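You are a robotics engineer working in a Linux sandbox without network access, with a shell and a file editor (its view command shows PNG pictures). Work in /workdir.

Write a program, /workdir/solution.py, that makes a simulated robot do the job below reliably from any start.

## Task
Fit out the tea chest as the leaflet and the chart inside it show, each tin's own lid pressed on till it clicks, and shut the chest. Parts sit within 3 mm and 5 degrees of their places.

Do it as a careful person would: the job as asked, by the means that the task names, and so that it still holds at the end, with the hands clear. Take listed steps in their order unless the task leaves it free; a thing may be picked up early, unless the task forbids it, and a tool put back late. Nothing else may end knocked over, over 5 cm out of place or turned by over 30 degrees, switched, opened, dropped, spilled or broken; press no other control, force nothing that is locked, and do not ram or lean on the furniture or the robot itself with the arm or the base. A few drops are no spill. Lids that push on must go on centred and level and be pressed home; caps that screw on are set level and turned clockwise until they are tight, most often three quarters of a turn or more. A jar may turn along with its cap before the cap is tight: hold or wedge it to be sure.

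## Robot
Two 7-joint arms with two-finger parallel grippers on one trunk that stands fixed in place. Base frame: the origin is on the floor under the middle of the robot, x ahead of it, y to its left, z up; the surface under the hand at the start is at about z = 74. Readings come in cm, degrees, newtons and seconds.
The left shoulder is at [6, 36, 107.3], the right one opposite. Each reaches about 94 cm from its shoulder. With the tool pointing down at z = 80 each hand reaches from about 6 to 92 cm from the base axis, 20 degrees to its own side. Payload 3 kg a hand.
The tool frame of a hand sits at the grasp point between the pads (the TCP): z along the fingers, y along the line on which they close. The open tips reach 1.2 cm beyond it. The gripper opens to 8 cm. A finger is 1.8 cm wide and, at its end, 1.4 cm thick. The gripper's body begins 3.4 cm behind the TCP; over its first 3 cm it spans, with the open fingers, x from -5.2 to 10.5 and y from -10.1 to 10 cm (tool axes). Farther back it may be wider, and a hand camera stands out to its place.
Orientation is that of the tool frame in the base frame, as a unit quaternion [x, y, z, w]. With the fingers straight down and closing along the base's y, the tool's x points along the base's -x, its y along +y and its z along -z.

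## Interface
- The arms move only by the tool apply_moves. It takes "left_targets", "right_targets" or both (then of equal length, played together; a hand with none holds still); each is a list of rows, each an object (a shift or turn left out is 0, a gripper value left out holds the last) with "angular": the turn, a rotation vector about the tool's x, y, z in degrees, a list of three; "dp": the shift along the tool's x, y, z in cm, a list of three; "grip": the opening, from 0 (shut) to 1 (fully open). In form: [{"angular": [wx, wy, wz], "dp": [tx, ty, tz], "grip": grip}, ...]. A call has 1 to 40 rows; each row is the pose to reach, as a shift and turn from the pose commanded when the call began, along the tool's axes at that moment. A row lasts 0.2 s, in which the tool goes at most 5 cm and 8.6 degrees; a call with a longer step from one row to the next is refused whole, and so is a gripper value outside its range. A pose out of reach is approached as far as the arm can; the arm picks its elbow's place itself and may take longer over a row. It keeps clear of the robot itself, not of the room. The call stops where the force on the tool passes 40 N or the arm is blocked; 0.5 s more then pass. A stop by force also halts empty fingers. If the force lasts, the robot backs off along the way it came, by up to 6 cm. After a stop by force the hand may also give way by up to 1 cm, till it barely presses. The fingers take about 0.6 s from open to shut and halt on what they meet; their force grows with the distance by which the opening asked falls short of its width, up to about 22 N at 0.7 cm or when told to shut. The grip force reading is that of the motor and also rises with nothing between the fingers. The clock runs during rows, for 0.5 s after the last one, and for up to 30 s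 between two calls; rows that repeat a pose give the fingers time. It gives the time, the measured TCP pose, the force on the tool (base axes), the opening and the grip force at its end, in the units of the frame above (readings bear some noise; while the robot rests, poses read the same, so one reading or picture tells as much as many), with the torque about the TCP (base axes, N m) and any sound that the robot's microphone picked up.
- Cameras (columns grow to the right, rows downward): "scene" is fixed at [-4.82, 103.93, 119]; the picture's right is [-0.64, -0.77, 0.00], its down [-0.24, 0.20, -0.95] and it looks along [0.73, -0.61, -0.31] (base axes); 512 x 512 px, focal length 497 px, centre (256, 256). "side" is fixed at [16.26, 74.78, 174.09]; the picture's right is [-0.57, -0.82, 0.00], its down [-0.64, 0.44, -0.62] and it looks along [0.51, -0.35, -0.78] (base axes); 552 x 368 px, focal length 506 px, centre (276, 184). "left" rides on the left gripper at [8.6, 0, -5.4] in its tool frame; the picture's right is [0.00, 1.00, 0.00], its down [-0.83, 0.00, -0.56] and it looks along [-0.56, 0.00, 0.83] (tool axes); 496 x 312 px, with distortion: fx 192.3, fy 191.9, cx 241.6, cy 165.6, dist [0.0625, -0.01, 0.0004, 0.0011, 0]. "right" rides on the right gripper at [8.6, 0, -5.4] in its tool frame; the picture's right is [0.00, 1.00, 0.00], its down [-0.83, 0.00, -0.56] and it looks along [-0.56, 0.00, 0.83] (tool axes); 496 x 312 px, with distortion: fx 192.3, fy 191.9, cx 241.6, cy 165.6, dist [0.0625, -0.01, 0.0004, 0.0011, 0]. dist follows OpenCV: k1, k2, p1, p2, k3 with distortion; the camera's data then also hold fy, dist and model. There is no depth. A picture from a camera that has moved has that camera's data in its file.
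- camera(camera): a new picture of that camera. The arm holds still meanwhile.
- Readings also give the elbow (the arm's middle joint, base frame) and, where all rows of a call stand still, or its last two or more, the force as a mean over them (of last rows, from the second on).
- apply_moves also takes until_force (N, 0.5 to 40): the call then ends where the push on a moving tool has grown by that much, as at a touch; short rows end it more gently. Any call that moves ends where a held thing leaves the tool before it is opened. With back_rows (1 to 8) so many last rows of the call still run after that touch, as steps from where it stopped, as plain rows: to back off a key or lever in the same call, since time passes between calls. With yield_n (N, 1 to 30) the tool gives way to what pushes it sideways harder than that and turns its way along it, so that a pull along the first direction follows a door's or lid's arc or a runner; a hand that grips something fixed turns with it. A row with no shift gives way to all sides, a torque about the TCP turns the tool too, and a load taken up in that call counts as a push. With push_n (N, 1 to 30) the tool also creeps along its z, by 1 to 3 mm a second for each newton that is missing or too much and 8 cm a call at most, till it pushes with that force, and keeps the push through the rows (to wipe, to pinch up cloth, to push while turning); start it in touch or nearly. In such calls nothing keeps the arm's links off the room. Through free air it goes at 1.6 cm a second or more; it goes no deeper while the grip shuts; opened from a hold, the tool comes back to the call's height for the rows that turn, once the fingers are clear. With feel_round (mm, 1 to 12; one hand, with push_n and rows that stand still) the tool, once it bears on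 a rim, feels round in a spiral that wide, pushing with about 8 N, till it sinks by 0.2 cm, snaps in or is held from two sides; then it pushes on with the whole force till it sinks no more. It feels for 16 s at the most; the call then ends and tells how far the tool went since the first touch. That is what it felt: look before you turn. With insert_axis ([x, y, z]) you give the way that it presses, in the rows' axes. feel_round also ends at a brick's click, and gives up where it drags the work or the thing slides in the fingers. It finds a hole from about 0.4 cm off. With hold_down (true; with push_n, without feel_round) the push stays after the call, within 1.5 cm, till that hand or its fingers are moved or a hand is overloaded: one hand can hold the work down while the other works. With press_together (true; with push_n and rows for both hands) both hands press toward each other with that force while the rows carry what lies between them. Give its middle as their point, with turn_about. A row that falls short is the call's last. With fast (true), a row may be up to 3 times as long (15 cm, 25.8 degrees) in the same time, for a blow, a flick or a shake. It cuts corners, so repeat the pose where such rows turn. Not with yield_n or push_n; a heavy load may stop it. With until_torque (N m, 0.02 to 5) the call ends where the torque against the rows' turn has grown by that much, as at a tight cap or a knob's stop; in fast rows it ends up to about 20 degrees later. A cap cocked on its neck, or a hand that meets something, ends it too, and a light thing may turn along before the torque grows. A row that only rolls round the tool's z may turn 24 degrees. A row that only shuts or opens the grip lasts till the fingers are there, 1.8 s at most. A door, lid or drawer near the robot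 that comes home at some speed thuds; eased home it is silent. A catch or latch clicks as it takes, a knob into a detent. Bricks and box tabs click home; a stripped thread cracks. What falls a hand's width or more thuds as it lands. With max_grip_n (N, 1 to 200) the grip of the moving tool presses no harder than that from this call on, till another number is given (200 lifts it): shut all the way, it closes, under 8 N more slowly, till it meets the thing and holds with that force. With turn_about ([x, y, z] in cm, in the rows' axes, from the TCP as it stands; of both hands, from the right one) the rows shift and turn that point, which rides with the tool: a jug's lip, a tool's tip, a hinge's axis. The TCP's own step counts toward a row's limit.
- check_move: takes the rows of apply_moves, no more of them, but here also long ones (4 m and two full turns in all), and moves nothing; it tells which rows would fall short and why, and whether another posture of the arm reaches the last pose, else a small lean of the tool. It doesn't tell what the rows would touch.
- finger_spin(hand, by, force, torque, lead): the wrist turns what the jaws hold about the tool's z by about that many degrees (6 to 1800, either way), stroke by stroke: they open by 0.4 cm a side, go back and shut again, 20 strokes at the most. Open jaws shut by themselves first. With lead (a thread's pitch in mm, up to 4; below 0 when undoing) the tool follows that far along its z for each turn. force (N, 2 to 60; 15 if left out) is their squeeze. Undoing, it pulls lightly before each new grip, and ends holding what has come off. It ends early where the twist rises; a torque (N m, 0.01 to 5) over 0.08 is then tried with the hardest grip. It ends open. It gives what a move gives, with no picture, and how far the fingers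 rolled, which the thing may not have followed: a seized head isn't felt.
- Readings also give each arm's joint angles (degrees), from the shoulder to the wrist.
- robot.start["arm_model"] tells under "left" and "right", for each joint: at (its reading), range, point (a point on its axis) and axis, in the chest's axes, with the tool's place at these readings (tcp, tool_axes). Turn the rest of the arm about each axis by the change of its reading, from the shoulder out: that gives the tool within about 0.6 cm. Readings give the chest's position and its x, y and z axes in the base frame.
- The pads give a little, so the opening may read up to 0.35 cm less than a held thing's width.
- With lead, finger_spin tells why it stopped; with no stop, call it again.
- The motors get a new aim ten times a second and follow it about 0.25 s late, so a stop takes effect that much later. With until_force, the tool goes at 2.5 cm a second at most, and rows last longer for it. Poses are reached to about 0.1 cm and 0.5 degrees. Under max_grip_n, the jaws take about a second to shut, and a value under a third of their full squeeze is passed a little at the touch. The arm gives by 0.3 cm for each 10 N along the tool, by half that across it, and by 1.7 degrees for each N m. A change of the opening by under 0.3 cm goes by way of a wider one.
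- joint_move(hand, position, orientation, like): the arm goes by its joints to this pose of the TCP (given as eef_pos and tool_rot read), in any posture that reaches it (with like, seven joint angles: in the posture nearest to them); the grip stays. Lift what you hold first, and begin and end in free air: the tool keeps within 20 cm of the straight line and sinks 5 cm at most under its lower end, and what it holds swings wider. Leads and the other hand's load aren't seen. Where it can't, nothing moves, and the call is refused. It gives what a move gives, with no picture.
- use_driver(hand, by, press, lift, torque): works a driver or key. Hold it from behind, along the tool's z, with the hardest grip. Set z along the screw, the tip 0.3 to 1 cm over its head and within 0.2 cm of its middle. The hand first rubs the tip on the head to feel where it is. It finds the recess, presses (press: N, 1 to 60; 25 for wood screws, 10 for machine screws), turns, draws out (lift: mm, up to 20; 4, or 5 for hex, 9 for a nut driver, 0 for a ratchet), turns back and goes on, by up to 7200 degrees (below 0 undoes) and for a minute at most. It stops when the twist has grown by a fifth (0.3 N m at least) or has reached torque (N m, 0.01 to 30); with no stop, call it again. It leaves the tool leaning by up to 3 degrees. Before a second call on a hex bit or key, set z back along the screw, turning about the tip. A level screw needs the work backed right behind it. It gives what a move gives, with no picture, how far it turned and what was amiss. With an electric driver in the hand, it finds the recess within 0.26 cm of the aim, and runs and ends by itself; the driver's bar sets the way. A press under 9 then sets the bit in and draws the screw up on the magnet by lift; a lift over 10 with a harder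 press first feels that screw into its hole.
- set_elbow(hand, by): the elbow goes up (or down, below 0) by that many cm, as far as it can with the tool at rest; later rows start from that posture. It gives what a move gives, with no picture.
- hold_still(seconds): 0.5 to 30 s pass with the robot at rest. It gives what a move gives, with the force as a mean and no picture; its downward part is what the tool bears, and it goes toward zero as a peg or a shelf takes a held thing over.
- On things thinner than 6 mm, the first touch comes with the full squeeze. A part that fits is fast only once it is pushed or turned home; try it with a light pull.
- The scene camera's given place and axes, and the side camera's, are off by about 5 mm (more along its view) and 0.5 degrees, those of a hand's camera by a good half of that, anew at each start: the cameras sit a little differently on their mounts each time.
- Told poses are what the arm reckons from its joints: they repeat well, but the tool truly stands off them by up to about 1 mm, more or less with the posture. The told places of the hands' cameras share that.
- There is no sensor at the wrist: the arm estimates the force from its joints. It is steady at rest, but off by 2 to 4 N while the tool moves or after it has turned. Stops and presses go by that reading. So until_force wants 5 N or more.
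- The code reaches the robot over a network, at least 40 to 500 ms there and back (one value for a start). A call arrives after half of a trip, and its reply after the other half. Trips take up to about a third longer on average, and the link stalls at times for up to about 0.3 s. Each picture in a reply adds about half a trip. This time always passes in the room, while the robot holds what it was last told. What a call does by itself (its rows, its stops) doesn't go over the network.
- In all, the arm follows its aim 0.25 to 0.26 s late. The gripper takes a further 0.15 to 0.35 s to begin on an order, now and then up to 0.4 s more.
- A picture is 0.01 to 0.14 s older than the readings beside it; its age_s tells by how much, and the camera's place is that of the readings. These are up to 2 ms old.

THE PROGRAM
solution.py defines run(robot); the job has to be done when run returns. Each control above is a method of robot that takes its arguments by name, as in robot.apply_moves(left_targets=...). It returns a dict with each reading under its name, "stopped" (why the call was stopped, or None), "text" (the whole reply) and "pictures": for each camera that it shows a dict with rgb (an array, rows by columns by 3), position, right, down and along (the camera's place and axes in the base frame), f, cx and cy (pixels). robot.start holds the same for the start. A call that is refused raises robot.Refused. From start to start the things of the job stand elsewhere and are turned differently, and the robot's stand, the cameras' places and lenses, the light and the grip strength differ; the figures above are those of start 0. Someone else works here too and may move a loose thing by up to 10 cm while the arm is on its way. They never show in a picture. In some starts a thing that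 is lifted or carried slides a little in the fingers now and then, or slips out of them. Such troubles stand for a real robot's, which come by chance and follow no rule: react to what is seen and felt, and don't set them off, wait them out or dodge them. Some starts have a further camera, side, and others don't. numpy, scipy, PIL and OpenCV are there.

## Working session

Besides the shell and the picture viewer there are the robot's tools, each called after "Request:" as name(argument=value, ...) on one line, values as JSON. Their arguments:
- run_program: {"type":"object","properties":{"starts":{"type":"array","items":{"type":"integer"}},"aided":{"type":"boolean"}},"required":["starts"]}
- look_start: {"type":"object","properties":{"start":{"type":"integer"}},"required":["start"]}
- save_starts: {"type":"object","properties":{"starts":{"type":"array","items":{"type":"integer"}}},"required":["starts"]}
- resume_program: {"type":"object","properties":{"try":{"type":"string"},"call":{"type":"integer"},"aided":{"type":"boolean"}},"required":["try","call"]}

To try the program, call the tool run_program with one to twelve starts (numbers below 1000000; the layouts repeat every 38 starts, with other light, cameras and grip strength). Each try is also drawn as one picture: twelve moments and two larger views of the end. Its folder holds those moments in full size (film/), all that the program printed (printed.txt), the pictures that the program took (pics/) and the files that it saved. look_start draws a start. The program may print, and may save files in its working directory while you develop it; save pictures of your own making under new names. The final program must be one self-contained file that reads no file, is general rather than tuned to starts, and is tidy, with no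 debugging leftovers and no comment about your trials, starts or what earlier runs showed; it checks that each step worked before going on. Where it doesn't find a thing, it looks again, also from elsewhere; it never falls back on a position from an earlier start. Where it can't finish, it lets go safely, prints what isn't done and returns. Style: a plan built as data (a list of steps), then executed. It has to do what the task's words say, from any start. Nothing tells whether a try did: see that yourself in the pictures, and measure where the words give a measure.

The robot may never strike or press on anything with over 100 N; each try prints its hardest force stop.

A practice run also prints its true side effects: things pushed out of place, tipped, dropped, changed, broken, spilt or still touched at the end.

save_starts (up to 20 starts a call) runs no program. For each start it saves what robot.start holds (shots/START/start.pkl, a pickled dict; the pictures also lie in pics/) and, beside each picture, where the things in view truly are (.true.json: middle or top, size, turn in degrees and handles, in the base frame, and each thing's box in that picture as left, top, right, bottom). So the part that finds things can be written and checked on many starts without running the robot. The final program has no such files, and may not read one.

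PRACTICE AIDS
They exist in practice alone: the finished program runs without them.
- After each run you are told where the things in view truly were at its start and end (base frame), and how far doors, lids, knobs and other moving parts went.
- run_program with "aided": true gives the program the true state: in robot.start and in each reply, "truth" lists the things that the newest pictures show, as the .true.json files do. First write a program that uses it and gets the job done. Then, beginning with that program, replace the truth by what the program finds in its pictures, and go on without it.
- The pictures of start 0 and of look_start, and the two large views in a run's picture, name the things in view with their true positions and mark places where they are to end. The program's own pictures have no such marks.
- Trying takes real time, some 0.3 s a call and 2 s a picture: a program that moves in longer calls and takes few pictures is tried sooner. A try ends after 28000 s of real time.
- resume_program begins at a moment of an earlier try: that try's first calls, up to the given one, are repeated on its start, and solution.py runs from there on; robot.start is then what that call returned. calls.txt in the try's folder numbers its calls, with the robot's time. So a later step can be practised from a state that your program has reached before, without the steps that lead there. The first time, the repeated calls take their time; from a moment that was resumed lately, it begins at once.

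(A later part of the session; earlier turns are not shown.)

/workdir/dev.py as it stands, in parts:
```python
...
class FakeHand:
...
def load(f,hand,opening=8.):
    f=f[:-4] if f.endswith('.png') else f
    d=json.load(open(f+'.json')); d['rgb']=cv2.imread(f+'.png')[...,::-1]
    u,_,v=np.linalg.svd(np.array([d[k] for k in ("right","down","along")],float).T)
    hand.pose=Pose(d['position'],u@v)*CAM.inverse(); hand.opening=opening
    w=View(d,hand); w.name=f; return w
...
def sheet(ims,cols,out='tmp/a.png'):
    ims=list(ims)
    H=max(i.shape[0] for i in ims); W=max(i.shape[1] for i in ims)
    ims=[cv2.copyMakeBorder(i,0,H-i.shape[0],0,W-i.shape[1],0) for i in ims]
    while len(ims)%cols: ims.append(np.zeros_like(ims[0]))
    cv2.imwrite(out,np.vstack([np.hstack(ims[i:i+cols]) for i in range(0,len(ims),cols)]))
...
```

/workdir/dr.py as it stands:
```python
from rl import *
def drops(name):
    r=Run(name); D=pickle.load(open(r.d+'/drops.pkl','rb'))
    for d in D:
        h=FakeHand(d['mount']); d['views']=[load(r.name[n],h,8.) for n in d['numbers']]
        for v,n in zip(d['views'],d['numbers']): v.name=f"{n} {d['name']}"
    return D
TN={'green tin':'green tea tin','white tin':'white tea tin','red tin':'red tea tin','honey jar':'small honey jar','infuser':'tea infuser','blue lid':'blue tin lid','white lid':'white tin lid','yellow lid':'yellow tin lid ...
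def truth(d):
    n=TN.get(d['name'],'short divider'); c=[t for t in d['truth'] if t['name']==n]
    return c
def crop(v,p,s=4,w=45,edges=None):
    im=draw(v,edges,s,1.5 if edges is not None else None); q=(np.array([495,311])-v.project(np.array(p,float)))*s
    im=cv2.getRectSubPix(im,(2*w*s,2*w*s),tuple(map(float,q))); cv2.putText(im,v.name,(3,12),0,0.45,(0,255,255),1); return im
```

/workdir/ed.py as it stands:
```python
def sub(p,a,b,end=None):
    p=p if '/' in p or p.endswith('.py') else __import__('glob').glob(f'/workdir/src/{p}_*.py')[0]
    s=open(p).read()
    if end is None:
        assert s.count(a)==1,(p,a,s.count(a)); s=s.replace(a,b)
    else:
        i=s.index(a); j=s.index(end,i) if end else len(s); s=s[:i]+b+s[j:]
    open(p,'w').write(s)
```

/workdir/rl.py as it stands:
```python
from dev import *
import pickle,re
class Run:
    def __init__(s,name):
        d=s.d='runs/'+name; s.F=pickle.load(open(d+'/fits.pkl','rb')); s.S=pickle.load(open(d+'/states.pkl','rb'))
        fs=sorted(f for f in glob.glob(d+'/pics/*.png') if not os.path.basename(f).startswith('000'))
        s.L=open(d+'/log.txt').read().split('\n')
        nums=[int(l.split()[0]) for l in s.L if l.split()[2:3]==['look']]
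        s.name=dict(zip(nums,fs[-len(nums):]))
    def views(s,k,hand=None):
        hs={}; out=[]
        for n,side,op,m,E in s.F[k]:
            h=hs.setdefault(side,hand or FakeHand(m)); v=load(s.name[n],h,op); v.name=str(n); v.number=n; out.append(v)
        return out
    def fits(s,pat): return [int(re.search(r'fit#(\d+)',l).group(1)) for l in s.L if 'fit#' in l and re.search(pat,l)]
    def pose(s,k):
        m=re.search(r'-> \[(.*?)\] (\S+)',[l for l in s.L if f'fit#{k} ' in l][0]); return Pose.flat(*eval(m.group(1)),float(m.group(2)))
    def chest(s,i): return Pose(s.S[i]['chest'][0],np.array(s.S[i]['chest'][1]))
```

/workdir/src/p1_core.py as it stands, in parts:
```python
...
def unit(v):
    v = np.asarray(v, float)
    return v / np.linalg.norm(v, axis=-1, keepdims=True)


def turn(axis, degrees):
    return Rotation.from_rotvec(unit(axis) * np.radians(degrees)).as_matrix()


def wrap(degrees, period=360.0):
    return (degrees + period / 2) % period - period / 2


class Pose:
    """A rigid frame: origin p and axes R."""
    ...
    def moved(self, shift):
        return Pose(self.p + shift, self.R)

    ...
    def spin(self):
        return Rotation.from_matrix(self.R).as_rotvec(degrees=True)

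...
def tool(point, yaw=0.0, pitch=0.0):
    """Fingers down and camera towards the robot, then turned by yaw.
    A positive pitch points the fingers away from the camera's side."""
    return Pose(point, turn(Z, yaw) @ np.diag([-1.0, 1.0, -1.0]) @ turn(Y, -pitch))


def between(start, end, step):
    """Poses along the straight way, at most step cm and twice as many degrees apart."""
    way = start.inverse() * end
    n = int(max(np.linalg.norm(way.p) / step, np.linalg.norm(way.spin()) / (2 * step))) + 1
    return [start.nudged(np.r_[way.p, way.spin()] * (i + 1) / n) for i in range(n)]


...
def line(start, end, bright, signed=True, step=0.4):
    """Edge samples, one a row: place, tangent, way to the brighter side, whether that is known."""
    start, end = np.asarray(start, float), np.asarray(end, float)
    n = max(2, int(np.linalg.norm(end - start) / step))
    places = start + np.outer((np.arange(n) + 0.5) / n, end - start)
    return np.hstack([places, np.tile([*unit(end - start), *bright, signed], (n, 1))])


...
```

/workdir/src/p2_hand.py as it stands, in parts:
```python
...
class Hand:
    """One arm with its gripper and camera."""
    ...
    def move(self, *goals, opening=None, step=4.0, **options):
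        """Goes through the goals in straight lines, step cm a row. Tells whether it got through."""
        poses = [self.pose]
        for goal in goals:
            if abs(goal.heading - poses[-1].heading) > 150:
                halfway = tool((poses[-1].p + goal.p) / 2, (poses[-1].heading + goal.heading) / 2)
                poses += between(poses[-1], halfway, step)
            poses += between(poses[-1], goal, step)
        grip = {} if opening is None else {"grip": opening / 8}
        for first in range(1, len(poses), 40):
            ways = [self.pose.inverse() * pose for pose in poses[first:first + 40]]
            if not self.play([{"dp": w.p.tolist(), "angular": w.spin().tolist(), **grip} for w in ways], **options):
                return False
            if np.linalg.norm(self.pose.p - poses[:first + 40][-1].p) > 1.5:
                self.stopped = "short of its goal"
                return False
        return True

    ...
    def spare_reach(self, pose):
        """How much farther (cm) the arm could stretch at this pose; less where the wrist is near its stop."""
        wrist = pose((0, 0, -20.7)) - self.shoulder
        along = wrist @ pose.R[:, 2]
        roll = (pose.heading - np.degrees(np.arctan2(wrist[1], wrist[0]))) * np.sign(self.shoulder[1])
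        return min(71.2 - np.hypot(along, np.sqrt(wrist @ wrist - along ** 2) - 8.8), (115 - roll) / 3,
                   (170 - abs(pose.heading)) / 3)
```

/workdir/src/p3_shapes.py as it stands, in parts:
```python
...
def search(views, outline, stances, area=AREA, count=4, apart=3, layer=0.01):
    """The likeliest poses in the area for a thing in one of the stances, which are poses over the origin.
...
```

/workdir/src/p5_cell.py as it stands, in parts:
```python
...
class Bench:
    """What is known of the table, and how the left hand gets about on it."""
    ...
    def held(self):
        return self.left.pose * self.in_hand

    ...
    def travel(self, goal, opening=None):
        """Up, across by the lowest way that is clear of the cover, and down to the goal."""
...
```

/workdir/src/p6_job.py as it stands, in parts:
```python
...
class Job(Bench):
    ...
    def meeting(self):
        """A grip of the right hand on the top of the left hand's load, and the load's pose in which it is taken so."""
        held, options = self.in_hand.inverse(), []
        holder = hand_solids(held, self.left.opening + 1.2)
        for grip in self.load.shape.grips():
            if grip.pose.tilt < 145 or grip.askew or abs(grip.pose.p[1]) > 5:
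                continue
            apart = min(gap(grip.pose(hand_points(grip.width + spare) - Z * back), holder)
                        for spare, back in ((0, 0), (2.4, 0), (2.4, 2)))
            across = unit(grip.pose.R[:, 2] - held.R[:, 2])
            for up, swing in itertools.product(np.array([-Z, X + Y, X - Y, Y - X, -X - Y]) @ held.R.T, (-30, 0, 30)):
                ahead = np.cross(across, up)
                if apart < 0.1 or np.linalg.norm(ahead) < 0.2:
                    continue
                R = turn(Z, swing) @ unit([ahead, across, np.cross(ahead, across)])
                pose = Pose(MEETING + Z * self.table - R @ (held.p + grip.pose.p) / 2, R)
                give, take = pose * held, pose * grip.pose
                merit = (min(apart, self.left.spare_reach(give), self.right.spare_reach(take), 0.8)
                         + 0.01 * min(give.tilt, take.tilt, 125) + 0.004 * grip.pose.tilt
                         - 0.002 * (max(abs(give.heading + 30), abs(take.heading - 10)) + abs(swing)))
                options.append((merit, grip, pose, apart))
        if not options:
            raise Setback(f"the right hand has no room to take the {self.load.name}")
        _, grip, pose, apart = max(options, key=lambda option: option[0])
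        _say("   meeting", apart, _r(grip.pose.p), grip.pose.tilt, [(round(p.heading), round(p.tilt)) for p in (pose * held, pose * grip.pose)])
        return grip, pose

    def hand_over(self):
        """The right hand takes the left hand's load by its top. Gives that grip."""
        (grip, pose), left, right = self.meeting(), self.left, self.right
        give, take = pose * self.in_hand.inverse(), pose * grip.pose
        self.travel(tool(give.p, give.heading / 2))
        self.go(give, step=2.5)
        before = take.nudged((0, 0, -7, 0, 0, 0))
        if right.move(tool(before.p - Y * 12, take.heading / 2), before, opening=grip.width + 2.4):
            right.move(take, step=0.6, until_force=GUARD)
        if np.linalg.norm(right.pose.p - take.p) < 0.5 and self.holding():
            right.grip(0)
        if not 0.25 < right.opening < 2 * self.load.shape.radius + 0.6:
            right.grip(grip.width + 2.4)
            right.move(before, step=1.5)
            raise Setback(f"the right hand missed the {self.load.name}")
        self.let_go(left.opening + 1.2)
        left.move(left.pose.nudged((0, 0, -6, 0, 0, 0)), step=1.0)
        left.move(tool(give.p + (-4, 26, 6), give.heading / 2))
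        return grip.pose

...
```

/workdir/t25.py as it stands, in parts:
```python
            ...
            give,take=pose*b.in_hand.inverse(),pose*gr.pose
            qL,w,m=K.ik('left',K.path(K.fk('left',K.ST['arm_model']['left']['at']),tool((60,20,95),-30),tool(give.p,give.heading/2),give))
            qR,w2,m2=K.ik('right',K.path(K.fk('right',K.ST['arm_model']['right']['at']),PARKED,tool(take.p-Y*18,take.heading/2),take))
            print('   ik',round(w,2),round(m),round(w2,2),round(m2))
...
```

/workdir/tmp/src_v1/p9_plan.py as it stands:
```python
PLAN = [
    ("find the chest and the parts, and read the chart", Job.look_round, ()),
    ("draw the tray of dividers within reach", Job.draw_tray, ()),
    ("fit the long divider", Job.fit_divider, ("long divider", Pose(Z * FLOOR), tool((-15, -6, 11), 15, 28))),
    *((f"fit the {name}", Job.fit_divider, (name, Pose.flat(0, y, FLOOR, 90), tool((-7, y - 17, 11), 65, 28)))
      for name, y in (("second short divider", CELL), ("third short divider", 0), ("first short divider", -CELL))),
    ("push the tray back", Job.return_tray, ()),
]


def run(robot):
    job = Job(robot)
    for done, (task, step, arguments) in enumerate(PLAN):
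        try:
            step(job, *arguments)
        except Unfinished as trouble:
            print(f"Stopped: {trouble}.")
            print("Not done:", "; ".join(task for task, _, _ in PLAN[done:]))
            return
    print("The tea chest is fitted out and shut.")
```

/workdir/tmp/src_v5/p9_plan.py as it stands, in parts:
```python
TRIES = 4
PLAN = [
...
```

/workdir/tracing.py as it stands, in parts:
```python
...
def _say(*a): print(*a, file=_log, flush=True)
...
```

```bash
cd /workdir && python - <<'E'
from ed import sub
sub('p2','''        roll = (pose.heading''','''        return min(71.2 - np.hypot(along, np.sqrt(wrist @ wrist - along ** 2) - 8.8), (160 - abs(self.roll(pose))) / 3)

    def roll(self, pose):
        """How far the wrist is rolled from the middle of its range at this pose."""
        x, y, _ = pose.p - self.shoulder
        return wrap(pose.heading - np.degrees(np.arctan2(y, x)) + 45 * np.sign(self.shoulder[1]))
''','')
sub('p2','''            if abs(goal.heading - poses[-1].heading) > 150:
                halfway = tool((poses[-1].p + goal.p) / 2, (poses[-1].heading + goal.heading) / 2)
                poses += between(poses[-1], halfway, step)
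''','''            rolled = self.roll(goal) - self.roll(poses[-1])
            if abs(rolled) > 140:
                poses += between(poses[-1], tool((poses[-1].p + goal.p) / 2, poses[-1].heading + rolled / 2), step)
''')
sub('p6','''            for up, swing in itertools.product(np.array([-Z, X + Y, X - Y, Y - X, -X - Y]) @ held.R.T, (-30, 0, 30)):
                ahead = np.cross(across, up)
''','''            for up in (-Z, *(turn(Z, yaw) @ X for yaw in range(0, 360, 45))):
                ahead = np.cross(across, held.R @ up)
''')
sub('p6','''R = turn(Z, swing) @ unit(''','''R = unit(''')
sub('p6','''- 0.002 * (max(abs(give.heading + 30), abs(take.heading - 10)) + abs(swing)))''','''- 0.002 * max(abs(give.heading + 20), abs(take.heading)))''')
sub('p6','''        self.travel(tool(give.p, give.heading / 2))
''','''        midway = tool(give.p, give.heading - left.roll(give) / 2)
        self.travel(midway)
''')
sub('p6','''tool(before.p - Y * 12, take.heading / 2)''','''tool(before.p - Y * 12, take.heading - right.roll(take) / 2)''')
sub('p6','''left.move(tool(give.p + (-4, 26, 6), give.heading / 2))''','''left.move(midway.moved((-4, 26, 6)))''')
sub('t25.py','tool(give.p,give.heading/2)','tool(give.p,give.heading-b.left.roll(give)/2)')
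sub('t25.py','take.heading/2','take.heading-b.right.roll(take)/2')
E
OMP_NUM_THREADS=1 python t25.py | grep -A1 -B2 "meeting" | grep -v "^--" | grep -v place;  OMP_NUM_THREADS=1 python t25.py | grep " ik" | tr '\n' ';'
```

```text
## 6 0 first short divider [69.6 12.4 75.4] 67
   any grip [-0.53, -4.2, 2.14] 105 15.0 11 169 -0.310033185443859
   meeting 0.21565122087067667 [0.0, 4.2, 3.5] 160.0 [(157, 140), (165, 140)]
## 6 1 second short divider [65.8 -0.9 76.4] 90
   any grip [0.95, 4.2, 2.0] 90 0.0 -90 180 0.35963548323445504
   meeting 1.567791869042365 [0.0, -4.2, 3.5] 170.00000000000003 [(-10, 135), (0, 135)]
## 6 9 white lid [56.8 13.9 74.4] 176
   any grip [-0.0, -0.0, -0.25] 0 0 -30 176 0.2993206205573252
   meeting 1.1455771365940044 [0.0, 0.0, 1.65] 180.0 [(-45, 90), (-15, 90)]
## 9 0 first short divider [64.3 -7.4 76.4] 91
   any grip [-1.07, 4.2, 2.0] 90 0.0 64 170 -0.17310418628533789
   meeting 1.8398386285684425 [0.0, -4.2, 3.5] 180.0 [(-180, 135), (10, 135)]
## 9 1 second short divider [74.6  8.5 74.8] 97
   any grip [-1.07, 4.2, 2.0] 90 0.0 -34 164 -0.2095331182249987
   meeting 1.8398386285684425 [0.0, -4.2, 3.5] 180.0 [(-180, 135), (10, 135)]
## 9 2 long divider [76.3 -4.  76.1] 112
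   any grip [-0.65, 4.2, 1.83] 76 15.0 -80 163 0.2538241054247818
   meeting 2.1540072347713703 [0.0, -4.2, 3.5] 170.00000000000003 [(-175, 126), (18, 126)]
## 9 5 honey jar [70.4 31.6 77.5] 88
   any grip [0.0, 0.0, 0.8] 90 0 -85 178 -0.1881281435263298
   meeting 1.236571530827233 [0.0, 0.0, 5.6] 180.0 [(-90, 135), (-75, 135)]
## 9 8 blue lid [62.4 15.4 74.6] 180
   any grip [-0.0, -0.0, -0.25] 0 0 -15 180 0.41763617629981553
   meeting 1.1455771365940044 [0.0, 0.0, 1.65] 180.0 [(-45, 90), (-15, 90)]
## 9 9 white lid [55.6 34.2 74.8] 178
   any grip [-0.0, -0.0, -0.25] 0 0 -15 178 0.4100995057388264
   meeting 1.1455771365940044 [0.0, 0.0, 1.65] 180.0 [(-45, 90), (-15, 90)]
## 13 0 first short divider [64.7 -9.7 76.2] 118
   any grip [0.0, 4.2, 0.5] 45 45.0 -90 163 0.07410721173172692
   meeting 5.199999999999999 [0.0, -4.2, 3.5] 180.0 [(0, 90), (0, 90)]
## 13 1 second short divider [64.2 -1.8 76.3] 74
   any grip [0.53, 4.2, 2.14] 105 15.0 -83 175 0.2869902995900126
   meeting 1.042347175210828 [0.0, -4.2, 3.5] 160.0 [(-32, 128), (-162, 128)]
## 13 3 green tin [72.2 48.2 78.1] 179
   any grip [0.0, 0.0, 0.8] 0 0 -15 179 0.4411606746255242
   meeting 2.2 [0.0, 0.0, 5.4] 180.0 [(0, 90), (-15, 90)]
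## 13 5 honey jar [73.7 35.6 77.4] 89
   any grip [0.0, 0.0, 0.8] 90 0 -30 179 -0.12820002864051078
   meeting 1.236571530827233 [0.0, 0.0, 5.6] 180.0 [(-90, 135), (-75, 135)]
   ik 0.02 21 0.03 17;   ik 0.02 21 0.01 17;   ik 0.05 16 0.02 17;   ik 0.02 21 0.02 17;   ik 0.02 21 0.02 17;   ik 0.02 21 0.02 17;   ik 0.02 21 0.01 17;   ik 0.05 16 0.02 17;   ik 0.05 16 0.02 17;   ik 0.02 21 0.01 17;   ik 0.05 4 0.12 16;   ik 0.02 21 0.02 17;   ik 0.02 21 0.01 17;
```

```bash
cd /workdir && cat > tmp/tail_slip.py <<'E'
import zlib as _zlib
_dropped = {}
_travel = Bench.travel
def _staged_travel(job, goal, opening=None):
    thing = job.load
    if thing is None or thing.lost_at or thing.fitted or _dropped.get(thing.name) or not any(k in thing.name for k in _DROP):
        return _travel(job, goal, opening)
    _dropped[thing.name] = 1
    rng = np.random.default_rng(_zlib.crc32(thing.name.encode()) + int(job.chest.p[0] * 10) + _SEED)
    old = Hand.play
    def play(self, rows, **o):
        Hand.play = old
        k = int(rng.integers(_FIRST, len(rows)))
        rows = [dict(r, grip=min(1, (self.opening + 0.8) / 8)) if i >= k - 1 else r for i, r in enumerate(rows[:k + 3])]
        _say("   note staged drop", thing.name, k); old(self, rows, **o); old(self, [{"grip": 0}]); self.stopped = "staged"
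        return False
    Hand.play = play
    try: return _travel(job, goal, opening)
    finally: Hand.play = old
Bench.travel = _staged_travel
E
cat > stage.sh <<'E'
#!/bin/bash
# stage.sh "('divider',)" seed first mkargs...
(echo "_DROP, _SEED, _FIRST = $1, $2, $3"; cat /workdir/tmp/tail_slip.py) > /workdir/tmp/tail.py; shift 3
python /workdir/mk.py tail=/workdir/tmp/tail.py "$@"
E
chmod +x stage.sh; sed -i 's/^TRIES = 4/TRIES = 5/' src/p9_plan.py; ./stage.sh "('divider',)" 0 3 stop=8
```

```text
(no output)
```

Request:
run_program(starts=[37,6])

```text
start 37: the program ran to its end; ended at 720 s after 342 calls; force stops 0; side effects: none; picture: runs/026_start37/film.png
truly, at the start (base frame, cm): tea chest middle [76.4, 29.3, 76.7], turned -93.0 degrees; long divider middle [87.5, -4.5, 76.9], turned -90.0 degrees; short divider middle [82.5, 3.0, 76.9], turned -90.0 degrees; short divider middle [82.5, -12.0, 76.9], turned -90.0 degrees; short divider middle [77.5, -4.5, 76.9], turned -90.0 degrees; green tea tin middle [74.4, 50.6, 78.0], turned -99.0 degrees; red tea tin middle [63.8, 66.8, 78.0], turned -85.0 degrees; yellow tea tin middle [82.5, 60.0, 78.0], turned -71.0 degrees; blue tea tin middle [65.4, 49.7, 78.0], turned -99.0 degrees; white tea tin middle [72.7, 67.7, 78.0], turned -85.0 degrees; purple tea tin middle [64.6, 58.3, 78.0], turned -71.0 degrees; tea infuser middle [81.7, 68.6, 78.2], turned -175.0 degrees; small honey jar middle [73.5, 59.1, 78.1], turned -85.0 degrees; green tin lid middle [70.8, -4.5, 75.6], turned 180.0 degrees; red tin lid middle [62.2, -13.7, 75.6], turned 180.0 degrees; yellow tin lid middle [62.2, 4.7, 75.6], turned 180.0 degrees
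truly, at the end (base frame, cm): tea chest middle [76.4, 29.3, 76.7], turned -93.0 degrees; long divider middle [76.4, 29.3, 77.0], turned -93.0 degrees; short divider middle [76.7, 35.5, 77.0], turned 177.0 degrees; short divider middle [76.4, 29.3, 77.0], turned -3.0 degrees; short divider middle [76.2, 23.1, 77.0], turned -3.0 degrees; green tea tin middle [74.4, 50.6, 78.0], turned -99.0 degrees; red tea tin middle [63.8, 66.8, 78.0], turned -85.0 degrees; yellow tea tin middle [82.5, 60.0, 78.0], turned -71.0 degrees; blue tea tin middle [65.4, 49.7, 78.0], turned -99.0 degrees; white tea tin middle [72.7, 67.7, 78.0], turned -85.0 degrees; purple tea tin middle [64.6, 58.3, 78.0], turned -71.0 degrees; tea infuser middle [81.7, 68.6, 78.2], turned -175.0 degrees; small honey jar middle [73.5, 59.1, 78.1], turned -85.0 degrees; green tin lid middle [70.8, -4.5, 75.6], turned -180.0 degrees; red tin lid middle [62.2, -13.7, 75.6], turned -180.0 degrees; yellow tin lid middle [62.1, 4.7, 75.6], turned -180.0 degrees
Trying to fit the long divider: the long divider has left the hand.
Trying to fit the second short divider: the second short divider has left the hand.
Trying to fit the third short divider: the third short divider has left the hand.
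Trying to fit the first short divider: the left hand was staged.
The tea chest is fitted out and shut.

start 6: the program ran to its end; ended at 449 s after 179 calls; force stops 0; side effects: none; picture: runs/026_start6/film.png
truly, at the start (base frame, cm): tea chest middle [69.8, 28.7, 76.7], turned -79.0 degrees; long divider middle [87.5, -4.5, 76.9], turned -90.0 degrees; short divider middle [82.5, 3.0, 76.9], turned -90.0 degrees; short divider middle [82.5, -12.0, 76.9], turned -90.0 degrees; short divider middle [77.5, -4.5, 76.9], turned -90.0 degrees; green tea tin middle [73.0, 49.4, 78.0], turned -104.0 degrees; red tea tin middle [64.0, 66.6, 78.0], turned -90.0 degrees; yellow tea tin middle [82.0, 58.0, 78.0], turned -76.0 degrees; blue tea tin middle [64.0, 49.4, 78.0], turned -104.0 degrees; white tea tin middle [73.0, 66.6, 78.0], turned -90.0 degrees; purple tea tin middle [64.0, 58.0, 78.0], turned -76.0 degrees; tea infuser middle [82.0, 66.6, 78.2], turned 180.0 degrees; small honey jar middle [73.0, 58.0, 78.1], turned -90.0 degrees; green tin lid middle [70.8, -4.5, 75.6], turned 180.0 degrees; red tin lid middle [62.2, -13.7, 75.6], turned 180.0 degrees; yellow tin lid middle [62.2, 4.7, 75.6], turned 180.0 degrees
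truly, at the end (base frame, cm): tea chest middle [69.8, 28.7, 76.7], turned -79.0 degrees; long divider middle [71.0, -8.2, 76.4], turned -90.0 degrees; short divider middle [68.6, -1.0, 76.9], turned -90.0 degrees; short divider middle [68.5, -15.9, 76.9], turned -91.0 degrees; short divider middle [63.5, -8.4, 76.9], turned -91.0 degrees; green tea tin middle [73.0, 49.4, 78.0], turned -104.0 degrees; red tea tin middle [64.0, 66.6, 78.0], turned -90.0 degrees; yellow tea tin middle [82.0, 58.0, 78.0], turned -76.0 degrees; blue tea tin middle [64.0, 49.4, 78.0], turned -104.0 degrees; white tea tin middle [73.0, 66.6, 78.0], turned -90.0 degrees; purple tea tin middle [64.0, 58.0, 78.0], turned -76.0 degrees; tea infuser middle [82.0, 66.6, 78.2], turned 180.0 degrees; small honey jar middle [73.0, 58.0, 78.1], turned -90.0 degrees; green tin lid middle [56.8, -8.3, 75.6], turned 179.0 degrees; red tin lid middle [48.2, -17.5, 75.6], turned 180.0 degrees; yellow tin lid middle [48.3, 0.9, 75.6], turned 179.0 degrees
Trying to fit the long divider: the long divider has left the hand.
Trying to fit the long divider: the fingers did not get round the long divider.
Trying to fit the long divider: the fingers did not get round the long divider.
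Trying to fit the long divider: the fingers did not get round the long divider.
Trying to fit the long divider: the fingers did not get round the long divider.
Not done: fit the long divider; fit the second short divider; fit the third short divider; fit the first short divider; push the tray back; fill cell 1 of the back row; fill cell 2 of the back row; fill cell 3 of the back row; fill cell 4 of the back row; fill cell 1 of the front row; fill cell 2 of the front row; fill cell 3 of the front row; fill cell 4 of the front row; press the green lid on; press the red lid on; press the yellow lid on; press the blue lid on; press the white lid on; press the purple lid on; shut the chest
Trying to wind up: the tray is not where it should be.
```

```bash
cd /workdir && cat > hs.py <<'E'
import sys,glob,re
for pat in sys.argv[1:]:
  for d in sorted(glob.glob(f'runs/{pat}*')):
    print('####',d)
    for l in open(d+'/log.txt'):
        if re.search(r'^!!!|^   (hunt|any grip|meeting|place|note)|out of reach|limit|refused',l) or (re.search(r' (set_up|hand_over|seize<set_up|grip<hand_over|grip<seize<set_up)',l) and re.search(r'n1 |until_force|stopped',l)):
            print(re.sub(r" c\[[^\]]*\]|<fit_\w+|<take_\w+|'stops so far[^']*'| +(?= )",'',l.rstrip())[:200])
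E
python hs.py 026
```

```text
#### runs/026_start37
 note staged drop long divider 19
!!! setback the long divider has left the hand
 hunt long divider [75.0, 29.0, 74.0] [75.3, 30.6, 77.6] 90 87 0.84
 any grip [-1.07, 4.2, 2.0] 90 0.0 -90 179 0.363841405557702
 78 l set_up<fetch n14 {'until_force': 5} p[75.3, 34.5, 79.4] h-90 F[-0.5, 0.5, -0.2] w5.4
 79 l grip<seize<set_up n1 p[75.3, 34.6, 79.4] h-90 F[-0.4, 1.0, -1.1] w3.88
 meeting 1.8329815497823594 [0.0, -4.2, 3.5] 180.0 [(-180, 135), (10, 135)]
 84 r hand_over<set_up<fetch n12 {'until_force': 7} p[55.9, 1.6, 95.6] h10 F[0.8, -0.3, -0.7] w3.57 : [20.61, -27.7, 135.29]
 85 r grip<hand_over<set_up n1 p[55.9, 1.6, 95.6] h10 F[2.1, -0.9, -0.4] w0.53 : [20.61, -27.7, 135.29]
 place [-7.31, 2.0, 0.9] 0 0.7317213969914715
 90 r set_up<fetch n17 {'until_force': 5} p[54.6, -8.5, 78.4] h90 F[-1.9, -0.1, 0.6] w0.53 : [25.4, -23.31, 130.29] stopped in row 15 (right hand): F
 note staged drop second short divider 5
!!! setback the second short divider has left the hand
 hunt second short divider [72.0, 10.0, 74.0] [75.0, -4.6, 78.1] 14 0 0.66
 hunt second short divider [75.0, -5.0, 74.0] [68.6, 4.9, 76.0] 116 -7 0.68
 hunt second short divider [69.0, 5.0, 74.0] [68.6, 4.9, 76.1] 117 -7 0.81
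 any grip [-0.42, -4.2, 1.89] 75 15.0 -97 168 0.2646885841911406
169 l set_up<fetch n14 {'until_force': 5} p[69.0, 9.0, 76.5] h-97 F[-0.4, 0.8, 0.7] w5.4
170 l grip<seize<set_up n1 p[69.0, 9.0, 76.5] h-97 F[-0.3, 0.6, 0.4] w3.88
 meeting 0.9187215631744472 [0.0, 4.2, 3.5] 180.0 [(0, 128), (0, 128)]
175 r hand_over<set_up<fetch n12 {'until_force': 7} p[64.1, 2.3, 96.3] h0 F[1.8, 0.3, 0.8] w3.61 : [26.29, -28.11, 131.59]
176 r grip<hand_over<set_up n1 p[64.1, 2.3, 96.2] h-0 F[3.2, 2.4, 1.8] w0.53 : [26.29, -28.11, 131.59]
 place [-7.31, 0.0, 0.9] 0 0.7360119381112107
181 r set_up<fetch n17 {'until_force': 5} p[54.5, -2.0, 78.2] h90 F[1.0, 0.6, 0.0] w0.53 : [26.18, -21.6, 128.61] stopped in row 16 (right hand): F
 note staged drop third short divider 18
!!! setback the third short divider has left the hand
 hunt third short divider [75.0, 29.0, 74.0] [81.8, 30.8, 82.2] 157 -8 0.35
 hunt third short divider [82.0, 31.0, 74.0] [75.6, 28.5, 81.2] 4 77 0.4
 hunt third short divider [76.0, 29.0, 74.0] [75.6, 28.5, 81.1] 4 77 0.61
 any grip [0.0, 4.2, 3.5] 180 0.0 -13 176 0.5907416801934371
260 l set_up<fetch n14 {'until_force': 5} p[71.6, 29.5, 82.8] h-13 F[0.3, -0.7, 0.1] w2.58
261 l grip<seize<set_up n1 p[71.6, 29.5, 82.8] h-13 F[0.3, -0.1, 0.4] w0.53
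 place [-7.31, 0.0, 0.9] 0 0.7374771513328688
264 l set_up<fetch n17 {'until_force': 5} p[54.6, -2.2, 78.4] h-90 F[0.4, -0.7, 1.3] w0.53 stopped in row 14 (left hand): F
 note staged drop first short divider 20
!!! setback the left hand was staged
 note missed
#### runs/026_start6
 note staged drop long divider 3
!!! setback the long divider has left the hand
 hunt long divider [73.0, -1.0, 74.0] [70.9, -8.3, 76.5] 85 -2 0.7
 hunt long divider [71.0, -8.0, 74.0] [70.9, -8.2, 76.4] 90 17 0.73
 any grip [0.95, 4.2, 2.0] 90 0.0 -91 180 -0.09016588645687963
 85 l set_up<fetch n14 {'until_force': 5} p[71.0, -4.0, 80.1] h-90 F[0.4, -1.3, 0.0] w5.4 stopped in row 7 (left hand): F
 86 l set_up<fetch n1 p[71.0, -4.0, 80.2] h-90 F[0.8, -1.4, -0.8] w5.4
!!! setback the fingers did not get round the long divider
 hunt long divider [71.0, -8.0, 74.0] [71.0, -8.2, 76.4] 89 3 0.75
 any grip [0.95, 4.2, 2.0] 90 0.0 -91 179 -0.14131822133953512
113 l set_up<fetch n14 {'until_force': 5} p[71.0, -4.0, 80.0] h-90 F[0.0, -0.2, 0.8] w5.4 stopped in row 6 (left hand): F
114 l set_up<fetch n1 p[71.1, -4.1, 80.1] h-90 F[0.6, 0.9, 0.7] w5.4
!!! setback the fingers did not get round the long divider
 hunt long divider [70.0, -8.0, 74.0] [71.0, -8.2, 76.4] 88 0 0.84
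 any grip [0.95, 4.2, 2.0] 90 0.0 -90 178 -0.31229895921342554
141 l set_up<fetch n14 {'until_force': 5} p[71.2, -4.0, 80.0] h-90 F[0.2, -0.3, -0.3] w5.4 stopped in row 6 (left hand): F
142 l set_up<fetch n1 p[71.2, -4.0, 80.1] h-90 F[0.1, -0.4, -1.9] w5.4
!!! setback the fingers did not get round the long divider
 hunt long divider [71.0, -8.0, 74.0] [71.0, -8.2, 76.3] 89 14 0.85
 any grip [0.95, 4.2, 2.0] 90 0.0 -91 179 -0.2538610783487359
169 l set_up<fetch n14 {'until_force': 5} p[71.1, -4.0, 80.0] h-90 F[-0.2, -1.4, 0.3] w5.4 stopped in row 7 (left hand): F
170 l set_up<fetch n1 p[71.1, -4.0, 80.2] h-90 F[0.0, -1.1, -0.9] w5.4
!!! setback the fingers did not get round the long divider
```

View /workdir/runs/026_start6/film.png

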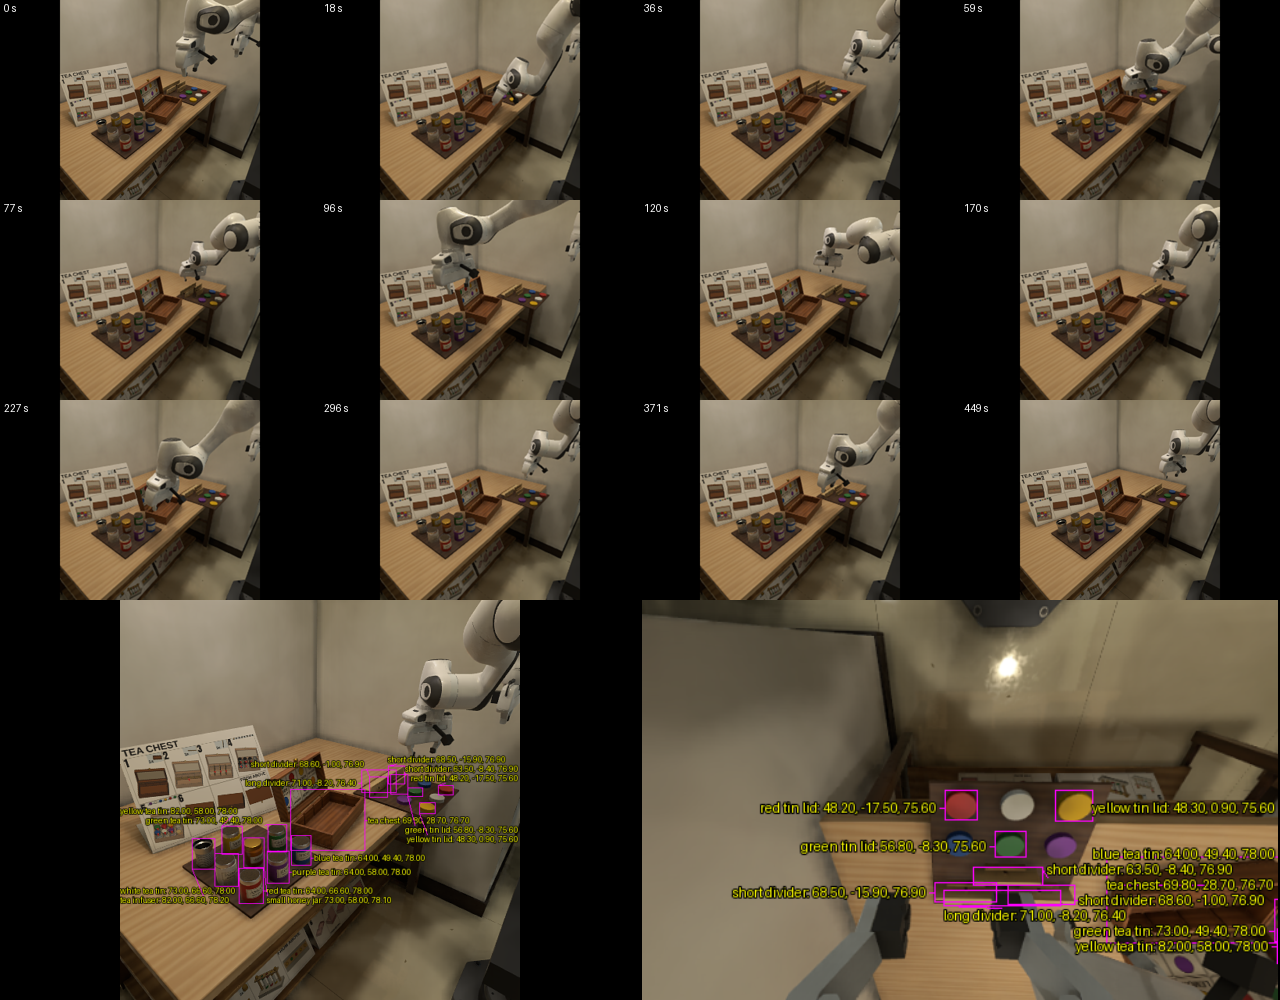

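```bash
cd /workdir && grep -n "look look_from<look_over\|   hunt" runs/026_start37/log.txt | cut -c1-90 | sed -n '6,30p'; python - <<'E'
from dr import *
ims=[]
r=Run('026_start37'); m=r.S[3]['lm']; m=[*m[0],*Pose(R=np.array(m[1])).spin()]
nums=[int(l.split()[0]) for l in r.L if 'look look_from<look_over' in l]
def show(ns,c):
    for n in ns:
        v=load(r.name[n],FakeHand(m)); v.name=str(n); im=crop(v,c,2,90,line(c,np.add(c,(0,0,.1)),X)); ims.append(im)
show(nums[4:8],(75.0, -4.6, 78.1)); show(nums[16:20],(75.6,28.5,81.1)); show(nums[24:28],(75.6,28.5,81.1))
sheet(ims,4)
E
```

```text
213:145 l look look_from<look_over<hunt
215:147 l look look_from<look_over<hunt
217:149 l look look_from<look_over<hunt
219:151 l look look_from<look_over<hunt
220:   hunt second short divider [72.0, 10.0, 74.0] [75.0, -4.6, 78.1] 14 0 0.66
222:153 l look look_from<look_over<hunt
224:155 l look look_from<look_over<hunt
226:157 l look look_from<look_over<hunt
228:159 l look look_from<look_over<hunt
229:   hunt second short divider [75.0, -5.0, 74.0] [68.6, 4.9, 76.0] 116 -7 0.68
231:161 l look look_from<look_over<hunt
233:163 l look look_from<look_over<hunt
235:165 l look look_from<look_over<hunt
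237:167 l look look_from<look_over<hunt
238:   hunt second short divider [69.0, 5.0, 74.0] [68.6, 4.9, 76.1] 117 -7 0.81
333:236 l look look_from<look_over<hunt
335:238 l look look_from<look_over<hunt
337:240 l look look_from<look_over<hunt
339:242 l look look_from<look_over<hunt
340:   hunt third short divider [75.0, 29.0, 74.0] [81.8, 30.8, 82.2] 157 -8 0.35
342:244 l look look_from<look_over<hunt
344:246 l look look_from<look_over<hunt
346:248 l look look_from<look_over<hunt
348:250 l look look_from<look_over<hunt
349:   hunt third short divider [82.0, 31.0, 74.0] [75.6, 28.5, 81.2] 4 77 0.4
```

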